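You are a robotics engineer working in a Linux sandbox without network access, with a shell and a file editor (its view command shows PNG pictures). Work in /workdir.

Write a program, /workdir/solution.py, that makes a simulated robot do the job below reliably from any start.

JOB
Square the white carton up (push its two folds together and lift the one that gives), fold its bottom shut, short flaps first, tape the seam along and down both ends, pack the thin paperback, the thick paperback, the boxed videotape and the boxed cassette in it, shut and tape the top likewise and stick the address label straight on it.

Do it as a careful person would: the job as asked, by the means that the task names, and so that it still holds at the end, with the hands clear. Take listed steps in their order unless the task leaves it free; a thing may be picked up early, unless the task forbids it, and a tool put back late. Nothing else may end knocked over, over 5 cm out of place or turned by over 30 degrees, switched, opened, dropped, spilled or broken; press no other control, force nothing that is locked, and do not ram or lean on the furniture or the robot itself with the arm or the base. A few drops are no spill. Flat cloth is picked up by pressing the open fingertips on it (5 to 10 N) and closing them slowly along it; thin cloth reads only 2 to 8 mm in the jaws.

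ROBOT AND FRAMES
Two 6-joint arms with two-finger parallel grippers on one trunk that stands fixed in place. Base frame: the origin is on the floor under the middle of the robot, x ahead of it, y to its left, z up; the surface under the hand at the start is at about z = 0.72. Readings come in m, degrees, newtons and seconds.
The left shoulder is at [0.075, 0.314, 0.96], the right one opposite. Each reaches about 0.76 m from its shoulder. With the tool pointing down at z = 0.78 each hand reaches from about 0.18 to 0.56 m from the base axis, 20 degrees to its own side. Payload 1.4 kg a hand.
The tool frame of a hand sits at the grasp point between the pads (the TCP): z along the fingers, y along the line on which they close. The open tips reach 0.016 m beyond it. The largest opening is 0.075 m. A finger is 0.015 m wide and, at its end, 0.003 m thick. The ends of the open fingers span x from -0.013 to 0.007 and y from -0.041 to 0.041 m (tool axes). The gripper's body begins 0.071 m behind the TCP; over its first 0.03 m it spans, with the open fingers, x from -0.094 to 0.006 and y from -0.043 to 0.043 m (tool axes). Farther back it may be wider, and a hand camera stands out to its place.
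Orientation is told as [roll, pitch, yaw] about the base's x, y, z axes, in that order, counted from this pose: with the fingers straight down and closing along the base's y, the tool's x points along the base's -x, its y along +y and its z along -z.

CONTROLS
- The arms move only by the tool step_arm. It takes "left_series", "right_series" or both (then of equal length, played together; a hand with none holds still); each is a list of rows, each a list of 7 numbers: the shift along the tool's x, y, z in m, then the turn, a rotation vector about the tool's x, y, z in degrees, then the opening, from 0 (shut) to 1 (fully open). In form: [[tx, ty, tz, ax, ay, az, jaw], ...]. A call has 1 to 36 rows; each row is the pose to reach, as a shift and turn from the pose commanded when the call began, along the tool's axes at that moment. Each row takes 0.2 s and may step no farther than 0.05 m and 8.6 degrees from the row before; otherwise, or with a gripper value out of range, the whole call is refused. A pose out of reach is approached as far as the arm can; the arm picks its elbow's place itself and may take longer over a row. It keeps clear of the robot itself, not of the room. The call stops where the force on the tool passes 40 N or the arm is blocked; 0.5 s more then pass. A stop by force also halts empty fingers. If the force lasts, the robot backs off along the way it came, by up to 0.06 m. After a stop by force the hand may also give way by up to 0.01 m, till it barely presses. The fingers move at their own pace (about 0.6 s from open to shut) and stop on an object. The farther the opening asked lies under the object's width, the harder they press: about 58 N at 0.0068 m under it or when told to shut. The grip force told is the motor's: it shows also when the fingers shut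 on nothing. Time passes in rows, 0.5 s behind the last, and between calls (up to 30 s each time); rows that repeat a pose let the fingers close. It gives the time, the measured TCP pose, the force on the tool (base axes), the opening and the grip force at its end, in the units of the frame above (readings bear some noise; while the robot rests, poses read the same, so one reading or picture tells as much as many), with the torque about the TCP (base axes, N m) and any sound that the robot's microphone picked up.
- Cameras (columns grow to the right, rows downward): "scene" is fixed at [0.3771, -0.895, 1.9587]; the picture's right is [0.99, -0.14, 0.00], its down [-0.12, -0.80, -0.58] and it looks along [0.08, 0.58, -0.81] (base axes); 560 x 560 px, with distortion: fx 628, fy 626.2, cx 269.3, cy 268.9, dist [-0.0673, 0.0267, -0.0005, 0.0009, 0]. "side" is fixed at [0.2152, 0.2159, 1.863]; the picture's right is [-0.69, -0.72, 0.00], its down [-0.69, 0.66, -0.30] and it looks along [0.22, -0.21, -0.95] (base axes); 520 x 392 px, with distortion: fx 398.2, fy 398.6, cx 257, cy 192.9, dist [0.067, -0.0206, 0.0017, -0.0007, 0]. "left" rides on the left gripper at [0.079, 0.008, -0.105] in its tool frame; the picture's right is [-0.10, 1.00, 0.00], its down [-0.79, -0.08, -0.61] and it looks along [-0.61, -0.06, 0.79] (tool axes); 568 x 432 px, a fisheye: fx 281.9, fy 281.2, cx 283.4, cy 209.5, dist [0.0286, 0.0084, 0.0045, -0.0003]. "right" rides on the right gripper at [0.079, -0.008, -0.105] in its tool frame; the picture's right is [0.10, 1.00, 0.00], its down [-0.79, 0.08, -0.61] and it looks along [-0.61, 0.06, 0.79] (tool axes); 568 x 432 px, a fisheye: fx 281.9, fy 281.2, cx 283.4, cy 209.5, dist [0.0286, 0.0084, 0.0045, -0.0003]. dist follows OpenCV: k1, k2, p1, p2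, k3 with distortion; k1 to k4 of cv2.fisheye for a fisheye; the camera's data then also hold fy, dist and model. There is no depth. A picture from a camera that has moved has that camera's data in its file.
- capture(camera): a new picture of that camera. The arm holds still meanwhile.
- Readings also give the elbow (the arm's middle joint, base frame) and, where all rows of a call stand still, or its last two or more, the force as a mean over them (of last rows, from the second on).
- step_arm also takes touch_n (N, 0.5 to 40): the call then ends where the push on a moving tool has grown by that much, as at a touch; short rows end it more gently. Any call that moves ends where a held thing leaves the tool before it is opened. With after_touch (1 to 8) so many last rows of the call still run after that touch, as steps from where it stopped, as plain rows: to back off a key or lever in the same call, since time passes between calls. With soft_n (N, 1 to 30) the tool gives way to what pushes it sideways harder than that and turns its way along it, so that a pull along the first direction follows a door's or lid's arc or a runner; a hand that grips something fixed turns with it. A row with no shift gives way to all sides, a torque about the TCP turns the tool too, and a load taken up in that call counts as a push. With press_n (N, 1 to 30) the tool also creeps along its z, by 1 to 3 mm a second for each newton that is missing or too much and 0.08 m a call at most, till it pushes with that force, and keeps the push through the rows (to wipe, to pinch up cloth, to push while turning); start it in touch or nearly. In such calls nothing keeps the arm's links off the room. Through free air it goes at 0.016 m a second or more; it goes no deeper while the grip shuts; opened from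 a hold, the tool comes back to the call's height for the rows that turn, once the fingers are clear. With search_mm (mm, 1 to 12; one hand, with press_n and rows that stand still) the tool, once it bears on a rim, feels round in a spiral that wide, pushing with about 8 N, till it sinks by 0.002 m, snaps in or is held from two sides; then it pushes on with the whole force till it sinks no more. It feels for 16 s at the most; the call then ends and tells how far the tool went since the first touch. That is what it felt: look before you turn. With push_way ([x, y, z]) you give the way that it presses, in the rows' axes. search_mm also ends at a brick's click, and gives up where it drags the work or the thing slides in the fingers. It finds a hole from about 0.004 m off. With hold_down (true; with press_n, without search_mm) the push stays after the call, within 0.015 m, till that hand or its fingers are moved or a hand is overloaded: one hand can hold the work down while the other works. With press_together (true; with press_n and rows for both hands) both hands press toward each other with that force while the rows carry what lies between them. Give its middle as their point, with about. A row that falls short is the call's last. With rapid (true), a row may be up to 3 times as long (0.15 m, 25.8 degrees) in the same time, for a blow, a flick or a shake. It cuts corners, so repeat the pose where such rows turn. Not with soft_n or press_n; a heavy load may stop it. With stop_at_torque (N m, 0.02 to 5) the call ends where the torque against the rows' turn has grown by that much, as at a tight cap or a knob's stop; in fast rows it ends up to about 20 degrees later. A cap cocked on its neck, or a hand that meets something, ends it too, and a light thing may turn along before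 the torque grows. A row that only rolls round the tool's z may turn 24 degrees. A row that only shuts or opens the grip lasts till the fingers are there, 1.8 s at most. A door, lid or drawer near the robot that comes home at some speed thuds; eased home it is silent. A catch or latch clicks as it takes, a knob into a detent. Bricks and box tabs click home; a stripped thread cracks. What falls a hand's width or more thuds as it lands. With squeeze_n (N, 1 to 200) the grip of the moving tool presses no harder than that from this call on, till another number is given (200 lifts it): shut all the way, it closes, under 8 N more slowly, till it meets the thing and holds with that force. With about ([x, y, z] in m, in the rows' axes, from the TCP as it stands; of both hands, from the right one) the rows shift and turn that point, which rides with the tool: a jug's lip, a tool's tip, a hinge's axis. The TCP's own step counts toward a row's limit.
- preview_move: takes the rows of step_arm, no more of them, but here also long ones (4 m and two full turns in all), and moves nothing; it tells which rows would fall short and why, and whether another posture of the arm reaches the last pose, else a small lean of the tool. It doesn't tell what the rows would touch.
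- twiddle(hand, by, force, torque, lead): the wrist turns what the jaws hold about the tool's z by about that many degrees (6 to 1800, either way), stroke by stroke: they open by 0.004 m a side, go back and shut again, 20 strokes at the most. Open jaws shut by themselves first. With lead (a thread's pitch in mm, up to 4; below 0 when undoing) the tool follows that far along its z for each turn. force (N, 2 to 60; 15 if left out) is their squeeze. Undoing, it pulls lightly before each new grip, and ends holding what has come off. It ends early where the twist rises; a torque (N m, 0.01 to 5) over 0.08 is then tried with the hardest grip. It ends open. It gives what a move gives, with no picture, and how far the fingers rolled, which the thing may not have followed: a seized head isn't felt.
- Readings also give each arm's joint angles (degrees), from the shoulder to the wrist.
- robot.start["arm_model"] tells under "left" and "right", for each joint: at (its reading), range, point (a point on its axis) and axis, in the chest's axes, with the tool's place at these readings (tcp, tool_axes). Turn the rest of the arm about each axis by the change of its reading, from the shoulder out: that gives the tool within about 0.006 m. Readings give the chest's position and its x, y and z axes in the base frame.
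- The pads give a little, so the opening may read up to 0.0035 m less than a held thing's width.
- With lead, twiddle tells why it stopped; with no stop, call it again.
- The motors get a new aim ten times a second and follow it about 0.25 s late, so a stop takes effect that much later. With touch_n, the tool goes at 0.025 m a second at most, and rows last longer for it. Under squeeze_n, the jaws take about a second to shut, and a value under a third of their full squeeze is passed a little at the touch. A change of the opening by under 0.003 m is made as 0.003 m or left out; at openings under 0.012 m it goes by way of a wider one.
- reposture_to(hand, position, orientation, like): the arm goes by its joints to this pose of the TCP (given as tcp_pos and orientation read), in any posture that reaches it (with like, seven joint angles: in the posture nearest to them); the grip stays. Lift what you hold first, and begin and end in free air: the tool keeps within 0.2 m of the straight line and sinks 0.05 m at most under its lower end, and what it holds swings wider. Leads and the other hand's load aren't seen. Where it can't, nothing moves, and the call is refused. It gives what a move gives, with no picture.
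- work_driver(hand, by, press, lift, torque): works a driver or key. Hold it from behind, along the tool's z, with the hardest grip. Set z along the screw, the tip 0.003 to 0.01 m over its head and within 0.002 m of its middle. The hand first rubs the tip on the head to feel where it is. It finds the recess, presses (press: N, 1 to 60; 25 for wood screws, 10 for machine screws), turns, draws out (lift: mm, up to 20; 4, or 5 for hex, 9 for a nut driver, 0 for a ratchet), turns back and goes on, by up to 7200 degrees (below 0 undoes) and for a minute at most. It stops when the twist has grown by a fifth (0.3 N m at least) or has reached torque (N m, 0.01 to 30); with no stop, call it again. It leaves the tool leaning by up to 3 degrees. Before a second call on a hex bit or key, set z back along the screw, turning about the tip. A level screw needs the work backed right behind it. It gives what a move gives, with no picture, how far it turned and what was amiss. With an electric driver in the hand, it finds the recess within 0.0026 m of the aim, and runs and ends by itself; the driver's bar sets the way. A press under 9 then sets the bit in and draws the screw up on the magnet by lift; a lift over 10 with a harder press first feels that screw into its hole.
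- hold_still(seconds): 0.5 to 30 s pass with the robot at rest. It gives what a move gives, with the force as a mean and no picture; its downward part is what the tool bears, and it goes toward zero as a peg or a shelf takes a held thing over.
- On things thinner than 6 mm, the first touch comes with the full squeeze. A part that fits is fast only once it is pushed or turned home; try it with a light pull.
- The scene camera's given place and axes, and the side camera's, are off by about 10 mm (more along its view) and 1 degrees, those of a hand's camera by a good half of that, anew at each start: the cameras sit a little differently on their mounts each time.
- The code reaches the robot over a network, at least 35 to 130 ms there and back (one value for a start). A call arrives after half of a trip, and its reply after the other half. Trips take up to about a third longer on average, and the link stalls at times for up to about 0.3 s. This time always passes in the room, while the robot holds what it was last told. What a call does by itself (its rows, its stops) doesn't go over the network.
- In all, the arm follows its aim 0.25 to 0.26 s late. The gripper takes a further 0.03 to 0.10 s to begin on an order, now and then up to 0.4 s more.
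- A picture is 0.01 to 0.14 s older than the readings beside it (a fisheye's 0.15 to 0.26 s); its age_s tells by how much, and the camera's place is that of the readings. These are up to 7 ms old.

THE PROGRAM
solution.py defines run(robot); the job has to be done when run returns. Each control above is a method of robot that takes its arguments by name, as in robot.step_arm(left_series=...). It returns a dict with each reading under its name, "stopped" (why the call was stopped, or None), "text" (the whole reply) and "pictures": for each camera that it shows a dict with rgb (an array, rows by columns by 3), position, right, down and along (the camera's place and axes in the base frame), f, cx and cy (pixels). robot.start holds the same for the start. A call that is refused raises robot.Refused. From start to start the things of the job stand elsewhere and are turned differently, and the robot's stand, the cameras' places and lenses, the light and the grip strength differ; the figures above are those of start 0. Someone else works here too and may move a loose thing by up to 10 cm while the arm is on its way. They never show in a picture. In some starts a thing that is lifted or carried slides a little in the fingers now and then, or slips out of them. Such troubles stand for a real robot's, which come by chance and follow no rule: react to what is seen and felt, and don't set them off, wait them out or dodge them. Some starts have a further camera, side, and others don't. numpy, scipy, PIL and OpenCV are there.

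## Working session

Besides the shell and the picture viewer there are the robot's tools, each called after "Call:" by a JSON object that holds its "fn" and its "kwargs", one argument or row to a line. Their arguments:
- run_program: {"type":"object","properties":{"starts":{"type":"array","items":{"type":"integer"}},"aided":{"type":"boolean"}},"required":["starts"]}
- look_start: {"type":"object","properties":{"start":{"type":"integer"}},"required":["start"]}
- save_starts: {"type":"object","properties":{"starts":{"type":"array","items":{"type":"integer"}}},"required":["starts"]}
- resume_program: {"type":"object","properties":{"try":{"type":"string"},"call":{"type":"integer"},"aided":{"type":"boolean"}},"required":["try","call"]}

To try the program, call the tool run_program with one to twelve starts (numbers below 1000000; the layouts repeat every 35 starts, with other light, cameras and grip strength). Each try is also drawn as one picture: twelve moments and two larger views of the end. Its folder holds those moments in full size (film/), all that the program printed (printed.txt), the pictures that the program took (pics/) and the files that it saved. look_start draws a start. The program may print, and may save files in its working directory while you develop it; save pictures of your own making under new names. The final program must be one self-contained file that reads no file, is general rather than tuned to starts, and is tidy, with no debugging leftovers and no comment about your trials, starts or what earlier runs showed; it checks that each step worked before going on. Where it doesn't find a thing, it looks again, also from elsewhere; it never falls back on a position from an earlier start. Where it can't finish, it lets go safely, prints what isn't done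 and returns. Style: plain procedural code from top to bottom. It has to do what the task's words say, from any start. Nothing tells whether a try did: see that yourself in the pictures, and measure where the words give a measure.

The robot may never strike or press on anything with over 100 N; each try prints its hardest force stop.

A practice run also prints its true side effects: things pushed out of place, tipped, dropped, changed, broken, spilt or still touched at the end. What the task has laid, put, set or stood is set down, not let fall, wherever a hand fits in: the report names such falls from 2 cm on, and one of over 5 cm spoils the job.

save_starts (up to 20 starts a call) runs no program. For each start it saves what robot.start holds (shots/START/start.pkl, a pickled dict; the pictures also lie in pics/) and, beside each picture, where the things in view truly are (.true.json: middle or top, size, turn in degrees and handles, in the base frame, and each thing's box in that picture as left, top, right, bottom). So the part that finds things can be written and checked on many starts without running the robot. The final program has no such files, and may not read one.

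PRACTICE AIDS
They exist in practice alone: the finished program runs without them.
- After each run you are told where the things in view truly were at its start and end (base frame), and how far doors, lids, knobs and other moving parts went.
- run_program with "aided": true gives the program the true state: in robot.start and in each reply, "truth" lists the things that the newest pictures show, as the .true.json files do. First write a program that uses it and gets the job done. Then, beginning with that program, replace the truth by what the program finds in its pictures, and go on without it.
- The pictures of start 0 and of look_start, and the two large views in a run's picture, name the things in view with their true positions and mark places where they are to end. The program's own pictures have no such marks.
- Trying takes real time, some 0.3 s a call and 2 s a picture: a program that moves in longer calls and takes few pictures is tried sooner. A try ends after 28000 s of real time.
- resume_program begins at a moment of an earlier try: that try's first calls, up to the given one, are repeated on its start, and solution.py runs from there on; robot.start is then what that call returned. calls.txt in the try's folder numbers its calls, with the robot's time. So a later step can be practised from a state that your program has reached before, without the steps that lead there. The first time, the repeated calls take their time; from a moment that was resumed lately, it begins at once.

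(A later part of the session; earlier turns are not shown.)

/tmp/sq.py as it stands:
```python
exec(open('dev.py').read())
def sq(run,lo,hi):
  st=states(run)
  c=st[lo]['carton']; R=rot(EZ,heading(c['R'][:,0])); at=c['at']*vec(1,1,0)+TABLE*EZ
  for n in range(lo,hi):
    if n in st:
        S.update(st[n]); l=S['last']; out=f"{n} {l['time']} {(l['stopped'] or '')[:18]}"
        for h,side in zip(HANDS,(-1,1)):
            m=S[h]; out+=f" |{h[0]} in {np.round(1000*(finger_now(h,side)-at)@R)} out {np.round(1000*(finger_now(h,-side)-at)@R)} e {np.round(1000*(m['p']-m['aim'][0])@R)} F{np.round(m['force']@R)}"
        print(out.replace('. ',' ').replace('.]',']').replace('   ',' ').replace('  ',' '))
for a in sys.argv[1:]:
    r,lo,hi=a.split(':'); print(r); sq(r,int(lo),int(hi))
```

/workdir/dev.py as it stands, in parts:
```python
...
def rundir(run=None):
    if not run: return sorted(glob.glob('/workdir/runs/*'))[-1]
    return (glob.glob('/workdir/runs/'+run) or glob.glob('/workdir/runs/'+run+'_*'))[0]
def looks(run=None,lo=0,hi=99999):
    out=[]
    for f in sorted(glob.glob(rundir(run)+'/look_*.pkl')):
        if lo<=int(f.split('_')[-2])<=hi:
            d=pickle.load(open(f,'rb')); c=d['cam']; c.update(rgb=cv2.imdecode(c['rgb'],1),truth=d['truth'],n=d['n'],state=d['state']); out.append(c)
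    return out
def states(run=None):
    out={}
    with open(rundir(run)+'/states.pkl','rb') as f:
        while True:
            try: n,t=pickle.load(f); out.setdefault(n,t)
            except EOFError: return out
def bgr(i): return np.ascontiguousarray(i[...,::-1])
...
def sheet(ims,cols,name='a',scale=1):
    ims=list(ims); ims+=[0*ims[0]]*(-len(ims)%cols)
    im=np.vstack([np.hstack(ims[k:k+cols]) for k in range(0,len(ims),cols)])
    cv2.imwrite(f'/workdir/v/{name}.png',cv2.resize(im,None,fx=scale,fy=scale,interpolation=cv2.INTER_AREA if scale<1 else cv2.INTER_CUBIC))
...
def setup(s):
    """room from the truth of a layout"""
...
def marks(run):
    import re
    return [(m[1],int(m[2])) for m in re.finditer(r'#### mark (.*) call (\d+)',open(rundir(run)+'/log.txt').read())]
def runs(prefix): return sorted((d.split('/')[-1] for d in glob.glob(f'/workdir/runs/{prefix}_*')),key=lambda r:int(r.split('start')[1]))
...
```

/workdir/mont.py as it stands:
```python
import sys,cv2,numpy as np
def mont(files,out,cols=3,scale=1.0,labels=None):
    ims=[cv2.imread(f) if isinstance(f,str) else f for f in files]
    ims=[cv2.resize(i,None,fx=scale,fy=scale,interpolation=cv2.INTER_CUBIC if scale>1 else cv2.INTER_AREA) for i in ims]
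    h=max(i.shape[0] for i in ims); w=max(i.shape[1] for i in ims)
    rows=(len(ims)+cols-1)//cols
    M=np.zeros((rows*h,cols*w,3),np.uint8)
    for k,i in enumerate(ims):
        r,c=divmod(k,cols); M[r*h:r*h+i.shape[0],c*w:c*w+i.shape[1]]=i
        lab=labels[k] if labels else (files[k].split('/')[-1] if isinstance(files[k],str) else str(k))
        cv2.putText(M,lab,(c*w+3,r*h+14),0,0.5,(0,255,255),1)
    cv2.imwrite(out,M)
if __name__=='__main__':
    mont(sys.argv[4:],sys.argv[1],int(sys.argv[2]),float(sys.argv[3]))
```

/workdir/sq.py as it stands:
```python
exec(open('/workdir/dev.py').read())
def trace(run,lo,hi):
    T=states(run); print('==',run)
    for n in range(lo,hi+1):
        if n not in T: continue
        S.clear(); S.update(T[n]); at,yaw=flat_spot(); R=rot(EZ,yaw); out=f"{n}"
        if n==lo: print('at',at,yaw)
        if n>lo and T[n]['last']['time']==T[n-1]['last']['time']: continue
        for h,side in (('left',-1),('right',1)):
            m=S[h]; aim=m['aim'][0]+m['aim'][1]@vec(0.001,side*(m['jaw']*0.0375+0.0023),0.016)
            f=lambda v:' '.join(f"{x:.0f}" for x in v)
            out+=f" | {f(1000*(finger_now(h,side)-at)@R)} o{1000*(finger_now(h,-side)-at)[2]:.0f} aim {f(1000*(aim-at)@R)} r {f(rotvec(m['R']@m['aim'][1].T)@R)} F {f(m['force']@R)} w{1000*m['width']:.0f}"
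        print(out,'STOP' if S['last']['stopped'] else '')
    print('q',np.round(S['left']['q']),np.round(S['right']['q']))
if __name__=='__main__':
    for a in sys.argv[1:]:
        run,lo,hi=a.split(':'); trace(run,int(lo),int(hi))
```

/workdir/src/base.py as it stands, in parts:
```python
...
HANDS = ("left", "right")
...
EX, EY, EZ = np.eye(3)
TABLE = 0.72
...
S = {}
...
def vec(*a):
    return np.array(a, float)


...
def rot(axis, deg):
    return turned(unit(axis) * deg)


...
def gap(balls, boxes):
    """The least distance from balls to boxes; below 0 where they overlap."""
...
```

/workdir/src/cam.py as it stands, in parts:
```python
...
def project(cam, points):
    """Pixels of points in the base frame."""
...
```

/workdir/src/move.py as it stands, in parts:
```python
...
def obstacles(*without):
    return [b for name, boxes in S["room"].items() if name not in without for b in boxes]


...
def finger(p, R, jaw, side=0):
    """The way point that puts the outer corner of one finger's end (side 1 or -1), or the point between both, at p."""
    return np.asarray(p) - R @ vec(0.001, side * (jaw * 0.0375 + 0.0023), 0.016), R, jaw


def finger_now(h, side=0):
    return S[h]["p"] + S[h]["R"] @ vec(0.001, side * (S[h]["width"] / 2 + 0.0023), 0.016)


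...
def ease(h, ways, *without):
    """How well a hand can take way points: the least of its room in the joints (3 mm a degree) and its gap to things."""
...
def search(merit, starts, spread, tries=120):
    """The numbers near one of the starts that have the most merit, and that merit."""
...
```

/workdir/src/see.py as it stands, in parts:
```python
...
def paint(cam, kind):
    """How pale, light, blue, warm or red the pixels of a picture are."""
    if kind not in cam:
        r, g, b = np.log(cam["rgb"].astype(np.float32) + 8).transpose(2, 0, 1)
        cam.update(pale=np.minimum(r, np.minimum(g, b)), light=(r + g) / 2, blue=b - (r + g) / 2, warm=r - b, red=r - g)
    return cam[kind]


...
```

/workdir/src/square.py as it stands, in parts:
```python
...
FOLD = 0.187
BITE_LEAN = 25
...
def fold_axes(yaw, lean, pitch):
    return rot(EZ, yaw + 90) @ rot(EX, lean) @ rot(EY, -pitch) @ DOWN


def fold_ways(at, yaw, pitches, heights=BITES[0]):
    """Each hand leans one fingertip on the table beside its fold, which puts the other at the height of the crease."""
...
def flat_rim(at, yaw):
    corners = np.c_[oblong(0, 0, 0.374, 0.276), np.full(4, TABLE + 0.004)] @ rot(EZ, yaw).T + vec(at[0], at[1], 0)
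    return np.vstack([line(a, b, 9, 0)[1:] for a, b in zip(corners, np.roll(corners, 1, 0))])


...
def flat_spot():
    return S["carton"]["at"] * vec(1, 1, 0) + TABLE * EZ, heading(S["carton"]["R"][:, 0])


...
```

View /workdir/v/a.png

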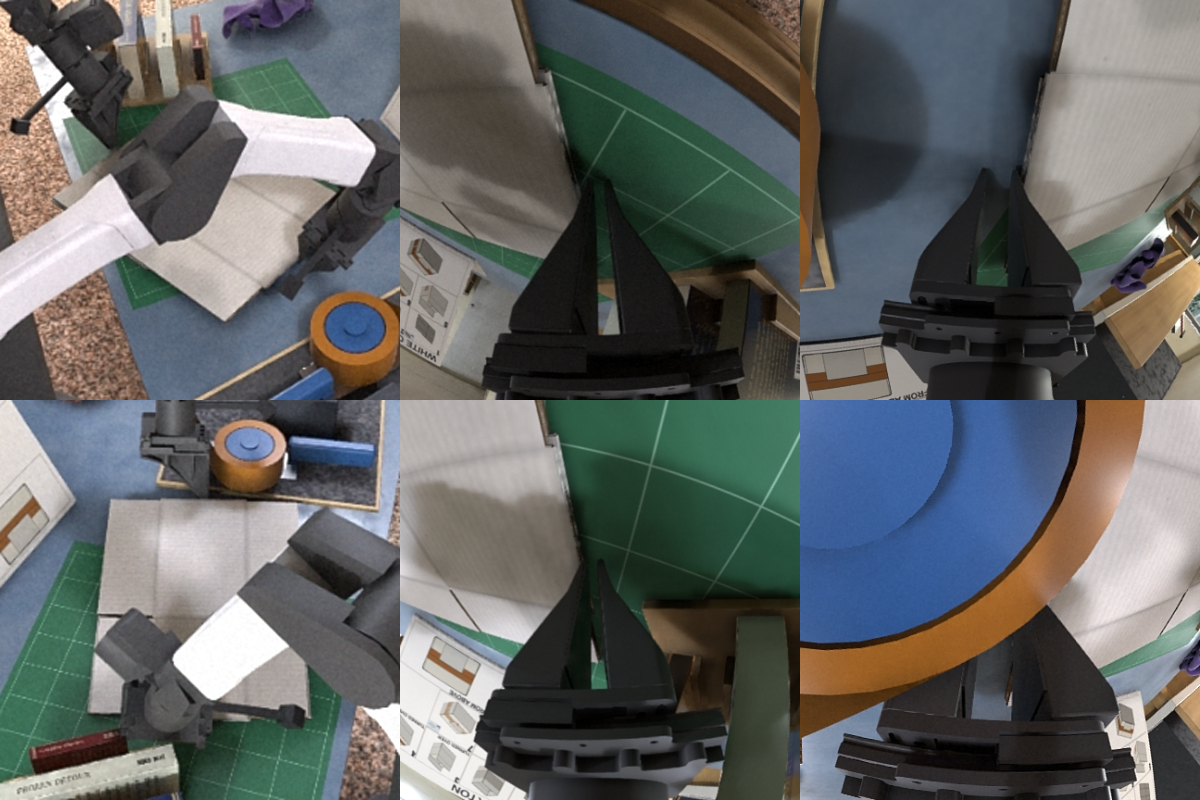

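```bash
cd /workdir && cat src/carton.py && sed -n 1,110p src/stand.py
```

```text
# ---------------------------------------------------------------- the carton

LONG, WIDE, HIGH, FLAP, CARD = 0.22, 0.15, 0.126, 0.075, 0.0035


def carton(at, R, shear=90.0, flaps=None):
    """A carton's state. R's columns run along the seam, across it and out of the end that is worked on.
    Walls and flaps 0 and 2 are the short ones; flaps[0] are at that end; a flap is shut at 90 degrees."""
    return dict(at=np.array(at, float), R=R, shear=shear, flaps=np.zeros((2, 4)) if flaps is None else np.array(flaps, float))


def lying(centre, yaw, shear):
    d = rot(EZ, yaw) @ EX
    return carton(vec(*centre[:2], TABLE + CARD + WIDE / 2 * sind(shear)), np.column_stack([d, EZ, np.cross(d, EZ)]), shear)


def wall(c, k):
    """The middle of a wall's inner face, and the directions along it and out of it."""
    d, m, u = c["R"].T
    slant = cosd(c["shear"]) * d + sind(c["shear"]) * m
    middle, along = ((LONG / 2 * d, slant), (WIDE / 2 * slant, -d), (-LONG / 2 * d, -slant), (-WIDE / 2 * slant, d))[k]
    return c["at"] + middle, along, np.cross(along, u)


def flap(c, k, angle, end=0):
    """The middle of a flap's hinge, and the directions along the hinge, up the flap and out of its outer face."""
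    middle, along, out = wall(c, k)
    u = c["R"][:, 2] * (1, -1)[end]
    hinge = middle + u * (HIGH / 2 - (CARD, 0)[k % 2])
    return hinge, along, cosd(angle) * u - sind(angle) * out, cosd(angle) * out + sind(angle) * u


def panels(c):
    """The four walls and the eight flaps as boxes."""
    boxes = []
    for k in range(4):
        middle, along, out = wall(c, k)
        boxes.append(box(middle + out * CARD / 2, ((WIDE, LONG)[k % 2], HIGH, CARD), np.column_stack([along, c["R"][:, 2], out])))
    for end, k in np.ndindex(2, 4):
        hinge, along, up, out = flap(c, k, c["flaps"][end, k], end)
        boxes.append(box(hinge + up * FLAP / 2 + out * CARD / 2, ((WIDE - 0.006, LONG)[k % 2], FLAP, CARD), np.column_stack([along, up, out])))
    return boxes


def rims(c):
    """Points round both faces of all panels."""
    t = np.linspace(-1, 1, 9)[:-1] + 0.125
    ring = np.r_[np.c_[t, -np.ones(8)], np.c_[np.ones(8), t], np.c_[-t, np.ones(8)], np.c_[-np.ones(8), -t]]
    ring = np.array([np.c_[ring, np.full(32, side)] for side in (-1, 1)])
    return np.concatenate([centre + (ring * half) @ R.T for centre, half, R in panels(c)])


def card_paint(cam):
    """How much the pixels of a picture look like white card, lit or in shade."""
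    if "card" not in cam:
        colour = np.log(cam["rgb"].astype(np.float32) + 8) - S[cam["name"]].get("cast", 0)
        r, g, b = np.float32(colour).transpose(2, 0, 1)
        tint = np.maximum(np.maximum(g, b) - r, r - b)
        cam["card"] = np.clip((0.42 - tint) / 0.34, 0, 1) * np.clip((np.minimum(r, b) - 3.9) / 1.2, 0, 1)
    return cam["card"]


def outline(cam, c):
    """Which rim points lie on the carton's outline in a picture, and the outline's outward normals there."""
    px = project(cam, rims(c)).reshape(-1, 4, 8, 2)
    along = np.gradient(px, axis=2)
    corners = px[:, :, :1] - along[:, :, :1] / 2
    mask = np.zeros(np.array(cam["hidden"].shape) * 2, np.uint8)
    for face in np.concatenate([corners, px], 2).reshape(len(px), -1, 2):
        cv2.fillPoly(mask, [np.int32(face * 32 + 8)], 1, shift=4)
    mask = cv2.morphologyEx(mask, cv2.MORPH_CLOSE, np.ones((9, 9), np.uint8))
    px, along = px.reshape(-1, 2), along.reshape(-1, 2)
    normal = along[:, ::-1] * vec(1, -1) / (np.linalg.norm(along, axis=1, keepdims=True) + 1e-9)
    probes = px[:, None] + normal[:, None] * vec(-5, -0.9, 0.9, 5)[:, None]
    inside = cv2.remap(mask, *np.float32(probes * 2 + 0.5).transpose(2, 0, 1), cv2.INTER_NEAREST) > 0
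    side = 1 * (inside[:, 1] & ~inside[:, 2:].any(1)) - 1 * (inside[:, 2] & ~inside[:, :2].any(1))
    which = np.flatnonzero((side != 0) & sample(cam, cam["hidden"], probes)[1].all(1))
    return which, normal[which] * side[which, None]


def varied(c, x):
    return carton(c["at"] + x[:3], turned(x[3:6]) @ c["R"], c["shear"] + x[6], c["flaps"] + x[7:].reshape(2, 4))


def fit_carton(cams, c, shift=0.02, turn=6.0, shear=3.0, flaps=(6.0, 2.0), tilt=0.3, rise=0.001, reaches=(24, 16, 10, 6, 4, 3)):
    """Moves a guess of the carton till its outline lies on the edges in the pictures; "seen" is the part that does."""
    prior = np.r_[shift, shift, rise, tilt, tilt, turn, shear, (np.zeros((4, 2)) + flaps).T.ravel()]
    x, seen = np.zeros(15), 0.0
    for reach in reaches:
        now, found, offsets = varied(c, x), [], np.arange(-reach - 2, reach + 3)
        points = rims(now).reshape(-1, 3)
        for cam in cams:
            which, normal = outline(cam, now)
            if len(which):
                px = project(cam, points[which])
                values, clear = sample(cam, card_paint(cam), px[:, None] + normal[:, None] * offsets[:, None])
                drop = (values[:, :-2] - values[:, 2:]) * (clear[:, :-2] & clear[:, 2:])
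                best = 1 + (drop * np.exp(-0.7 * (offsets[1:-1] / reach) ** 2))[:, 1:-1].argmax(1)
                before, peak, after = (drop[np.arange(len(px)), best + i] for i in (-1, 0, 1))
                offset = offsets[best + 1] + np.clip((after - before) / (4 * peak - 2 * before - 2 * after + 1e-6), -1, 1)
                found.append((cam, which, normal, (px * normal).sum(1) + offset, peak > 0.12))
        if not found:
            break

        def errors(x):
            points = rims(varied(c, x)).reshape(-1, 3)
            return np.concatenate([np.where(edge, (project(cam, points[which]) * normal).sum(1) - there, 99)
                                   for cam, which, normal, there, edge in found])
        x = robust_step(errors, x, prior, 0.4 * reach)
        seen = float(np.mean(np.abs(errors(x)) < 1.5))
    return dict(varied(c, x), seen=seen)


def search_carton(cams, c):
    """The best fit of the carton from the places, up to a hand's length away, at which its rims lie most on white card."""
    points, steps = 0.94 * (rims(c)[:, ::5].reshape(-1, 3) - c["at"]), np.arange(-14, 15) / 100
    shifts = (steps[:, None, None] * EX + steps[:, None] * EY).reshape(-1, 3)
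    guesses = []
    for turn in range(-45, 46, 6):
        table = c["at"] + shifts[:, None] + points @ rot(EZ, turn).T
        samples = [sample(cam, np.minimum(card_paint(cam), 0.5), project(cam, table)) for cam in cams]
        white = sum(np.where(seen, values, 0.4).mean(1) for values, seen in samples)
        guesses.append((white.max(), dict(c, at=c["at"] + shifts[white.argmax()], R=rot(EZ, turn) @ c["R"])))
    fits = [fit_carton(cams, guess) for _, guess in sorted(guesses, key=lambda g: -g[0])[:3]]
    return max(fits, key=lambda fit: fit["seen"])


# ---------------------------------------------------------------- keeping track of the carton

WORK, TAPING, FACING = (0.44, -0.03, 130), (0.435, -0.04, 135), (0.41, -0.02, 86)


def apart(a, b, near, turn):
    """Whether two states of the carton differ by more than a distance or a turn."""
    return np.linalg.norm(a["at"] - b["at"]) > near or abs(wrapped(heading(a["R"][:, 0]) - heading(b["R"][:, 0]))) > turn


def best_fit(cams, guesses, **freedom):
    """The guess that fits the pictures best, near by or else farther off."""
    fits = [fit_carton(cams, guesses[0], **freedom)]
    if fits[0]["seen"] < 0.65:
        fits += [search_carton(cams, guess) for guess in guesses]
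    return max(fits, key=lambda fit: fit["seen"])


def watch(*hands, flaps=None):
    """Looks at the carton without moving, and tells whether it is where it was."""
    old = S["carton"]
    if flaps is not None:
        old["flaps"][0] = flaps
    new = best_fit(pictures(*hands), [old])
    if new["seen"] > 0.5:
        put_carton(new)
    return new["seen"] > 0.4 and not apart(old, new, 0.014, 6)


def locate(*others):
    """Takes both hands aside and finds the carton, as it was last told or as one of the other guesses."""
    guesses = [S["carton"], *others]
    aside(*HANDS)
    cams = pictures(*HANDS)
    for sideways in (0, 25, -25, None):
        c = best_fit(cams, guesses, shift=0.03, turn=10, shear=6)
        if c["seen"] > 0.45:
            S["cams"] = cams
            return put_carton(c)
        if sideways is None:
            raise Trouble("the carton is not found")
        log("   locate again", c["seen"])
        cams = []
        for h in HANDS:
            cams.append(view(h, guesses[0]["at"], sideways, 0.34))
            aside(h)
        cams += pictures()


def approach(**ways):
    """Takes hands to way points by the carton, and makes sure that it is still there."""
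    for h, way in ways.items():
        travel(h, way)
    old = S["carton"]
    if not watch(*[h for h in HANDS if h not in ways]):
        raise Again("the carton was moved")
    put_carton(old)


# ---------------------------------------------------------------- standing the carton up

def upright(x, y, azimuth, like):
    """A carton like the given one, standing on the end that is not worked on."""
    below = FLAP if like["flaps"][1].max() < 45 else CARD
    return carton(vec(x, y, TABLE + below + HIGH / 2), rot(EZ, azimuth), like["shear"], like["flaps"])


def carton_balls(c):
    return np.c_[rims(c).reshape(-1, 3)[::3], np.zeros(256)]


def work_spot(c, wish=WORK):
    """The carton standing where both hands can work on it."""
    things = obstacles("table", "carton")

    def merit(x):
        return min(gap(carton_balls(upright(*x, c)), things), 0.025) - np.abs(x - wish) @ (0.3, 0.2, 0.002)
    return upright(*search(merit, [wish], (0.01, 0.015, 2), 40)[0], c)


def stand_up():
    """Takes the lying carton by its upper long flap, carries it hanging, sets its far edge down and tips it over that edge."""
    locate()
    c = S["carton"]
    goal = work_spot(c)
    turn = wrapped(heading(-goal["R"][:, 0]) - heading(c["R"][:, 0]))
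    foot = vec(0, -WIDE / 2 - CARD, TABLE - goal["at"][2])
    first, last = c["at"] + c["R"] @ foot, goal["at"] + goal["R"] @ (foot * vec(1, -1, 1))

    def posed(tilt, bend=0.0):
        s = min(1.0, tilt / 55)
        R = rot(EZ, turn * s * s) @ rot(c["R"][:, 0], -tilt) @ c["R"]
        edge = first + (last - first) * s * (2 - s) + np.interp(tilt, (0, 25, 55, 62), (0, 0.015, 0.012, 0.001)) * EZ
        return carton(edge - R @ foot, R, c["shear"], c["flaps"] + np.array([[0, -bend * (1 - s), 0, 0], [0] * 4]))

    def grip(x, tilt):
        now = posed(tilt, x[2])
        hinge, along, up, out = flap(now, 1, now["flaps"][0, 1])
        return hinge + 0.045 * up + x[0] * along + out * CARD / 2, axes(-cosd(x[1]) * up - sind(x[1]) * along, y=out), 0.0

    def before(x, back):
        p, R, _ = grip(x, 0)
        return p - 0.018 * R[:, 1] - back * R[:, 2], R, 1.0

    def merit(x):
        ways = [before(x, 0.07)] + [grip(x, tilt) for tilt in (0, 30, 55, 90)]
        return min(ease("left", ways, "carton"), 0.025) - np.abs(x - (0.03, 40, 28)) @ (0.1, 2e-4, 4e-4)
    x, room = search(merit, [(0.03, 40, 28)], (0.015, 8, 4), 40)
```

```bash
cd /workdir && cat > /tmp/g.py <<'E'
exec(open('/workdir/dev.py').read())
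EDGE={1:.27,4:.26,5:.21,8:.26,10:.26,11:.26,12:.31,13:.26,14:.31,15:.26,16:.26,17:.21,18:.32,19:.26,20:.26,21:.27,22:.26,23:.26,24:.32,25:.2,26:.27,27:.31,9:.32,30:.32,31:.27,32:.26,33:.32,34:.26,28:.32,2:.21,7:.32}
def room2(at,yaw,offs,pit,detail=False):
    d=rot(EZ,yaw)@EX; n=rot(EZ,yaw)@EY; floor=vec(at[0],at[1],TABLE)
    rim=gap(flat_rim(at,yaw),obstacles("table","carton"))+0.008
    edge=at[0]-FOLD*abs(d[0])-0.07*abs(d[1])-S['edge']
    if min(rim,edge)<-0.01 and not detail: return min(rim,edge)
    best=(-9,)
    for o in offs:
        res=[]
        for k,h in enumerate(HANDS):
            opts=[]
            for pitch in pit:
                later=(finger(floor+o*n-0.045*d,fold_axes(yaw,-34,pitch),0,-1),finger(floor+o*n+0.17*d+0.15*EZ,fold_axes(yaw,BITE_LEAN,pitch),0.2,1))[k]
                opts.append((min(ease(h,[fold_ways(floor+o*n,yaw,(pitch,pitch))[k],later],"table","carton"),0.04)-abs(pitch)*1e-4,pitch))
            res.append(max(opts))
        best=max(best,(min(res[0][0],res[1][0]),o,res))
    return (min(rim,edge,best[0]),rim,edge,best) if detail else min(rim,edge,best[0])
for s in map(int,sys.argv[1:]):
    setup(s); S['edge']=EDGE.get(s,.27); lane=(S["rack"][0][1]+S["board"][0][1])/2
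    for offs,pit in (((0,),(0,8,16)),((-0.045,0,0.045),(0,8,16)),((-0.045,0,0.045),(-8,0,8,16,24))):
        starts=[(x,lane+y,w) for x in (0.33,0.38,0.43,0.48,0.53) for y in (0,0.03,0.06) for w in range(-135,-44,15)]
        x,m=search(lambda x:room2(x[:2],x[2],offs,pit),starts,(0.02,0.02,8),250)
        r=room2(x[:2],x[2],offs,pit,True)
        print(s,len(offs),len(pit),x.round(3),'room %.3f rim %.3f edge %.3f'%r[:3],r[3][1],[(round(a,3),b) for a,b in r[3][2]],flush=True)
E
(python3 /tmp/g.py 25 31 34 16 > /tmp/o1 &  python3 /tmp/g.py 22 0 3 24 > /tmp/o2; wait); cat /tmp/o1 /tmp/o2
```

```text
25 1 3 [  0.418  -0.084 -65.494] room 0.013 rim 0.013 edge 0.077 0 [(np.float64(0.014), 16), (np.float64(0.014), 8)]
25 3 3 [  0.463  -0.065 -64.338] room 0.014 rim 0.015 edge 0.119 -0.045 [(np.float64(0.015), 16), (np.float64(0.014), 8)]
25 3 5 [  0.425  -0.08  -66.139] room 0.016 rim 0.016 edge 0.085 0 [(np.float64(0.017), 24), (np.float64(0.016), 8)]
31 1 3 [  0.43    0.06  -60.515] room 0.004 rim 0.004 edge 0.007 0 [(np.float64(0.017), 16), (np.float64(0.013), 16)]
31 3 3 [  0.369   0.009 -87.172] room 0.017 rim 0.031 edge 0.020 -0.045 [(np.float64(0.017), 8), (np.float64(0.018), 16)]
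31 3 5 [  0.372   0.006 -87.102] room 0.015 rim 0.033 edge 0.023 -0.045 [(np.float64(0.016), 8), (np.float64(0.015), 16)]
34 1 3 [   0.392   -0.073 -101.55 ] room 0.016 rim 0.025 edge 0.026 0 [(np.float64(0.017), 8), (np.float64(0.016), 16)]
34 3 3 [   0.392   -0.073 -101.55 ] room 0.016 rim 0.025 edge 0.026 0 [(np.float64(0.017), 8), (np.float64(0.016), 16)]
34 3 5 [   0.44    -0.059 -121.641] room 0.020 rim 0.020 edge 0.022 0.045 [(np.float64(0.021), 24), (np.float64(0.028), 24)]
16 1 3 [   0.42    -0.046 -107.356] room 0.035 rim 0.036 edge 0.037 0 [(np.float64(0.035), 0), (np.float64(0.037), 16)]
16 3 3 [  0.377  -0.041 -86.49 ] room 0.034 rim 0.065 edge 0.035 -0.045 [(np.float64(0.034), 0), (np.float64(0.034), 16)]
16 3 5 [   0.421   -0.049 -103.783] room 0.036 rim 0.036 edge 0.048 0 [(np.float64(0.036), -8), (0.038, 24)]
22 1 3 [  0.347  -0.014 -89.2  ] room 0.013 rim 0.030 edge 0.014 0 [(np.float64(0.013), 16), (np.float64(0.013), 16)]
22 3 3 [  0.38   -0.005 -90.   ] room 0.020 rim 0.023 edge 0.050 -0.045 [(np.float64(0.02), 16), (np.float64(0.02), 16)]
22 3 5 [  0.38   -0.005 -90.   ] room 0.020 rim 0.023 edge 0.050 -0.045 [(np.float64(0.02), 16), (np.float64(0.02), 16)]
0 1 3 [   0.437   -0.037 -117.305] room 0.015 rim 0.015 edge 0.019 0 [(np.float64(0.015), 8), (np.float64(0.024), 16)]
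0 3 3 [  0.383  -0.049 -91.849] room 0.018 rim 0.036 edge 0.037 -0.045 [(np.float64(0.018), 0), (np.float64(0.018), 16)]
0 3 5 [   0.422   -0.026 -111.042] room 0.018 rim 0.028 edge 0.020 0.045 [(np.float64(0.019), 8), (np.float64(0.018), 24)]
3 1 3 [   0.437   -0.108 -110.758] room 0.023 rim 0.023 edge 0.035 0 [(np.float64(0.023), 8), (np.float64(0.027), 16)]
3 3 3 [  0.38   -0.097 -88.584] room 0.029 rim 0.047 edge 0.035 -0.045 [(np.float64(0.029), 8), (np.float64(0.029), 16)]
3 3 5 [  0.387  -0.098 -86.622] room 0.030 rim 0.044 edge 0.036 -0.045 [(np.float64(0.03), 8), (np.float64(0.03), 24)]
24 1 3 [  0.45    0.108 -81.439] room 0.032 rim 0.033 edge 0.032 0 [(np.float64(0.032), 16), (np.float64(0.032), 0)]
24 3 3 [  0.43    0.094 -90.   ] room 0.038 rim 0.061 edge 0.040 -0.045 [(0.038, 16), (0.039, 8)]
24 3 5 [  0.43    0.094 -90.   ] room 0.038 rim 0.061 edge 0.040 -0.045 [(0.038, 16), (0.039, 8)]
```

```bash
cd /workdir && cat > /tmp/h.py <<'E'
exec(open('/workdir/dev.py').read())
for r in runs('099')+runs('100')+runs('102'):
    M=marks(r); T={}
    hi=max([n for m,n in M if m in('placed','square the carton up')] or [0])+30
    with open(rundir(r)+'/states.pkl','rb') as f:
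        while True:
            try: n,t=pickle.load(f)
            except EOFError: break
            if n>hi: break
            T.setdefault(n,t)
    out=[]
    for m,n0 in M:
        if m!='placed': continue
        last=None
        for n in range(n0+3,n0+22):
            if n not in T: continue
            S.clear(); S.update(T[n])
            zl,zr=finger_now('left',1)[2]-TABLE,finger_now('right',-1)[2]-TABLE
            if S['left']['force'][2]>6.5 and S['right']['force'][2]>6.5 and zl<0.015:
                at,yaw=flat_spot(); d=rot(EZ,yaw)@EX
                out.append(f"z {1000*zl:.1f} {1000*zr:.1f} gap {-1000*((finger_now('left',-1)-at)@d+FOLD):.0f} {1000*((finger_now('right',1)-at)@d-FOLD):.0f} F {S['left']['force'][2]:.0f} {S['right']['force'][2]:.0f}"); break
    print(r[9:],' | '.join(out[:3]))
C=looks('102_start63',0,29); S.clear(); S.update(states('102_start63')[29])
print([ (n,S[n].get('cast')) for n in HANDS], [(b[0][0].round(2)) for b in S['room']['far']])
C=[c for c in C if c['name'] in HANDS]
ims=[]
for c in C[:12:2]:
    m=(cv2.blur(paint(c,'red'),(3,3))-S[c['name']]['cast']@vec(1,-1,0)<-0.13)
    im=bgr(c['rgb']).copy(); im2=im.copy(); im2[m]=(255,0,255); ims+=[im,im2]
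sheet(ims,4,scale=0.6)
E
rm -f v/a.png; python3 /tmp/h.py; grep -n "def paint" -A22 src/see.py
```

```text
1 
4 z -0.8 0.3 gap 5 7 F 8 12
5 
8 
10 z -0.4 0.4 gap 4 8 F 8 8 | z -0.8 0.7 gap 4 9 F 7 7
11 z -0.7 1.5 gap 7 8 F 7 15
12 
13 z -2.3 -0.3 gap 5 7 F 7 12
14 z -1.0 -0.6 gap 6 6 F 12 8
15 z -3.2 0.5 gap 7 8 F 8 9
16 z 4.1 0.9 gap 7 7 F 15 7 | z 4.3 1.1 gap 6 6 F 10 7 | z 3.8 0.9 gap 7 4 F 16 8
17 z -0.9 1.4 gap 7 7 F 7 12
18 z 1.3 0.5 gap 8 7 F 10 8
19 z -3.0 0.6 gap -7 7 F 7 9
20 z 1.2 0.6 gap 6 7 F 28 10 | z 0.9 0.5 gap 6 7 F 9 9
21 z -1.3 -2.5 gap 7 7 F 7 12
22 z 0.6 0.0 gap 6 7 F 14 9 | z 12.6 9.2 gap -91 -79 F 12 22 | z 0.3 -1.4 gap 2 10 F 9 9
23 z 4.0 3.9 gap 8 7 F 14 8
24 z 2.7 1.2 gap 8 4 F 10 9 | z 2.3 0.2 gap 2 -1 F 9 8
25 z 9.1 1.8 gap 2 7 F 16 9 | z 3.5 1.7 gap 2 7 F 7 7 | z 7.7 2.0 gap 1 6 F 9 7
26 z -2.6 2.5 gap 6 9 F 8 8
27 z -0.0 0.9 gap 5 8 F 9 8
9 z 0.3 -0.5 gap 7 7 F 8 7
30 z -1.7 -0.9 gap -12 8 F 9 10
31 z -0.7 -1.8 gap 2 7 F 10 7 | z 0.5 0.5 gap 3 8 F 8 7
32 z 1.8 3.0 gap 6 8 F 8 10
33 z 1.9 1.3 gap 6 6 F 17 9
34 z -0.1 0.5 gap 6 8 F 8 14
63 
[('left', array([-0.0552,  0.0149,  0.0403])), ('right', array([-0.0195,  0.0121,  0.0067]))] [np.float64(0.86), np.float64(0.93), np.float64(0.93), np.float64(0.94), np.float64(0.94), np.float64(0.94), np.float64(0.95), np.float64(0.95), np.float64(0.95)]
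5:def paint(cam, kind):
6-    """How pale, light, blue, warm or red the pixels of a picture are."""
7-    if kind not in cam:
8-        r, g, b = np.log(cam["rgb"].astype(np.float32) + 8).transpose(2, 0, 1)
9-        cam.update(pale=np.minimum(r, np.minimum(g, b)), light=(r + g) / 2, blue=b - (r + g) / 2, warm=r - b, red=r - g)
10-    return cam[kind]
11-
12-
13-def from_above(cams, kind, points):
14-    """The pictures laid over each other at a table of points; nearer cameras count more."""
15-    total, weights = 0.0, 1e-9
16-    for cam in cams:
17-        values, seen = sample(cam, paint(cam, kind), project(cam, points))
18-        weight = seen / ((points - cam["at"]) ** 2).sum(2) ** 1.5
19-        total, weights = total + values * weight, weights + weight
20-    return (total / weights).astype(np.float32), np.float32(weights > 1e-6)
21-
22-
23-def oblong(x, y, length, width):
24-    return vec(x, y) + vec([1, 1], [-1, 1], [-1, -1], [1, -1]) * vec(length, width) / 2
25-
26-
27-def disc(x, y, radius):
```

View /workdir/v/a.png

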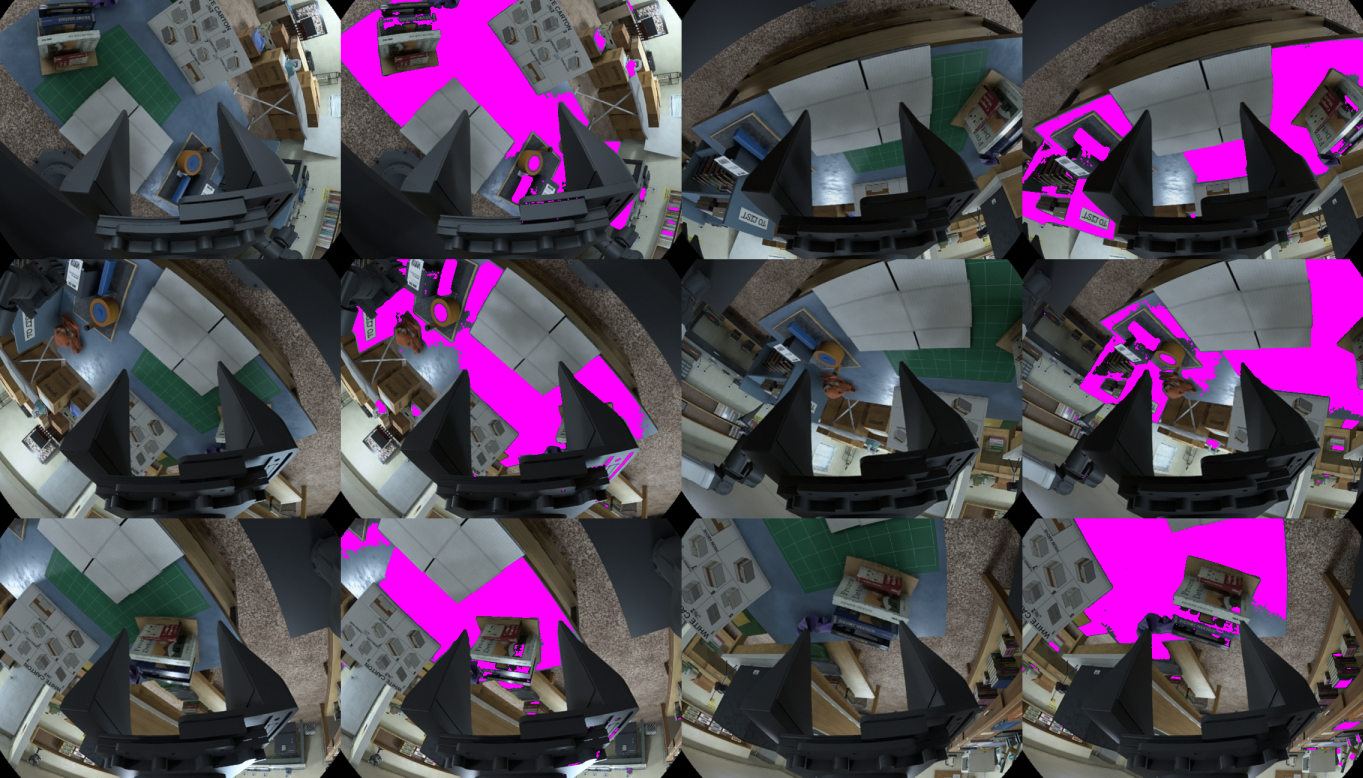

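```bash
cd /workdir && python3 sq.py 100_start16:50:62 100_start16:134:143 | cut -c1-200; cat > /tmp/p.py <<'E'
exec(open('/workdir/dev.py').read())
ims=[]
for r in ('103','104'):
    for c in looks(r):
        S.clear(); S.update(c['state'])
        if c['name'] in HANDS and not (r=='104' and c['name']=='right'):
            h=c['name']; side=-1 if h=='left' else 1; at,yaw=flat_spot(); R=rot(EZ,yaw)
            c2=dict(c); im=np.uint8(np.clip(255*(c['rgb']/255)**0.6,0,255)); c2['rgb']=im
            tip=finger_now(h,side); u,v=project(c,tip); k=6
            M=np.array([[k,0,250-k*u],[0,k,330-k*v]]); big=cv2.warpAffine(bgr(im),M,(500,500),flags=cv2.INTER_CUBIC)
            def dot(p,col):
                q=M@np.r_[project(c,p),1]; cv2.circle(big,(int(q[0]),int(q[1])),2,col,-1)
            dot(tip,(0,0,255)); dot(finger_now(h,-side),(0,0,255))
            for y in np.arange(-0.06,0.061,0.005):
                dot(at+R@vec(side*FOLD,y,0.007 if h=='left' else 0.012),(0,255,255)); dot(at+R@vec(side*FOLD,y,0),(255,0,255))
            ims.append(big)
sheet(ims,3)
E
rm -f v/a.png; python3 /tmp/p.py
```

```text
== 100_start16
at [ 0.4171 -0.0075  0.72  ] -63.2600453895634
50 | -193 -3 54 o51 aim -193 0 53 r -0 0 -1 F -2 -1 3 w6 | 195 -0 59 o51 aim 193 -0 58 r -0 -1 -0 F -3 -5 2 w15 
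53 | -195 -3 10 o7 aim -193 0 9 r -0 0 -1 F 1 -1 3 w6 | 192 -2 17 o9 aim 193 -0 14 r -0 -1 0 F -1 -0 2 w15 
54 | -195 -4 7 o4 aim -193 0 7 r -0 0 -1 F -2 -2 6 w6 | 194 -1 14 o6 aim 193 -0 12 r -0 -1 -0 F -5 -9 2 w15 
55 | -194 -3 8 o4 aim -193 0 5 r -1 0 -1 F -4 -4 13 w6 | 194 -1 13 o4 aim 193 -0 10 r -0 -0 -0 F -3 -5 2 w15 
56 | -194 -3 8 o4 aim -193 0 5 r -1 0 -1 F -5 -4 16 w6 | 194 -1 11 o3 aim 193 -0 8 r -0 -0 -0 F -4 -7 1 w15 
57 | -194 -3 8 o4 aim -193 0 5 r -1 0 -1 F -5 -3 16 w6 | 194 -1 10 o1 aim 193 -0 6 r -1 -0 -0 F -3 -6 2 w15 
58 | -194 -3 8 o4 aim -193 0 5 r -1 0 -1 F -5 -4 16 w6 | 193 -1 10 o1 aim 193 -0 4 r -0 -0 -0 F 1 2 2 w15 
59 | -194 -3 8 o4 aim -193 0 5 r -1 0 -1 F -4 -3 15 w6 | 194 -1 9 o1 aim 193 -0 2 r -0 -0 -0 F -3 -9 7 w15 
60 | -175 0 10 o7 aim -165 -1 12 r 0 2 -0 F -10 -1 17 w6 | 193 0 10 o1 aim 193 -0 2 r -0 0 -0 F -3 -8 6 w15 
61 | -177 -0 10 o7 aim -140 5 27 r -0 9 0 F -15 -2 12 w5 | 192 -1 9 o1 aim 167 -5 14 r 2 -6 1 F 11 2 4 w15 
62 | -99 8 39 o33 aim -101 8 36 r 0 -1 -0 F -2 -2 3 w6 | 155 -5 107 o97 aim 159 -4 111 r -0 1 -1 F 1 2 -3 w15 
q [ 24.  27. 143. -26.  83.  57.] [  7.  62.  50.  73.  57. -17.]
== 100_start16
at [ 0.4251 -0.0135  0.72  ] -62.5100453895634
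134 | -193 -0 56 o52 aim -193 0 54 r -0 -0 -1 F -0 -1 3 w8 | 194 -2 60 o50 aim 193 -0 59 r -0 -1 0 F -4 -7 0 w18 
135 | -194 -1 11 o6 aim -193 0 10 r -0 -0 -1 F -0 0 2 w8 | 194 -1 18 o8 aim 193 -0 15 r -0 -1 0 F -0 1 1 w18 
136 | -194 -2 9 o4 aim -193 0 8 r -0 -0 -1 F -0 -1 3 w8 | 193 -0 17 o8 aim 193 -0 13 r 0 -1 1 F -0 0 2 w18 
137 | -194 -2 8 o4 aim -193 0 6 r -1 -0 -1 F -5 -2 17 w8 | 194 -1 15 o5 aim 193 -0 11 r -0 -1 0 F -1 -1 2 w18 
138 | -194 -2 8 o4 aim -193 0 6 r -1 -0 -1 F -5 -3 16 w8 | 194 -2 12 o3 aim 193 -0 9 r -0 -1 0 F -1 -0 1 w18 
139 | -194 -2 8 o4 aim -193 0 6 r -1 -0 -1 F -5 -2 16 w8 | 193 -2 10 o1 aim 193 -0 7 r -0 -1 0 F -1 -4 3 w18 
140 | -194 -2 8 o4 aim -193 0 6 r -1 -0 -1 F -5 -3 16 w8 | 193 -2 10 o1 aim 193 -0 5 r -0 -0 0 F -1 -3 4 w18 
141 | -194 -2 8 o4 aim -193 0 6 r -1 -0 -1 F -5 -2 16 w8 | 191 -1 10 o1 aim 193 -0 3 r -0 0 -0 F -1 -8 8 w18 
142 | -192 -4 7 o3 aim -193 -4 7 r 0 0 0 F -3 1 11 w8 | 192 -1 10 o1 aim 192 -1 10 r 0 0 0 F 0 -1 3 w18 STOP
143 | -192 -4 7 o4 aim -192 -4 7 r 0 0 0 F -6 1 10 w8 | 177 -1 13 o3 aim 178 -1 13 r 0 0 0 F -3 -7 2 w18 STOP
q [ 21.  24. 146. -12.  91.  49.] [  4.  64.  67.  46.  59. -18.]
```

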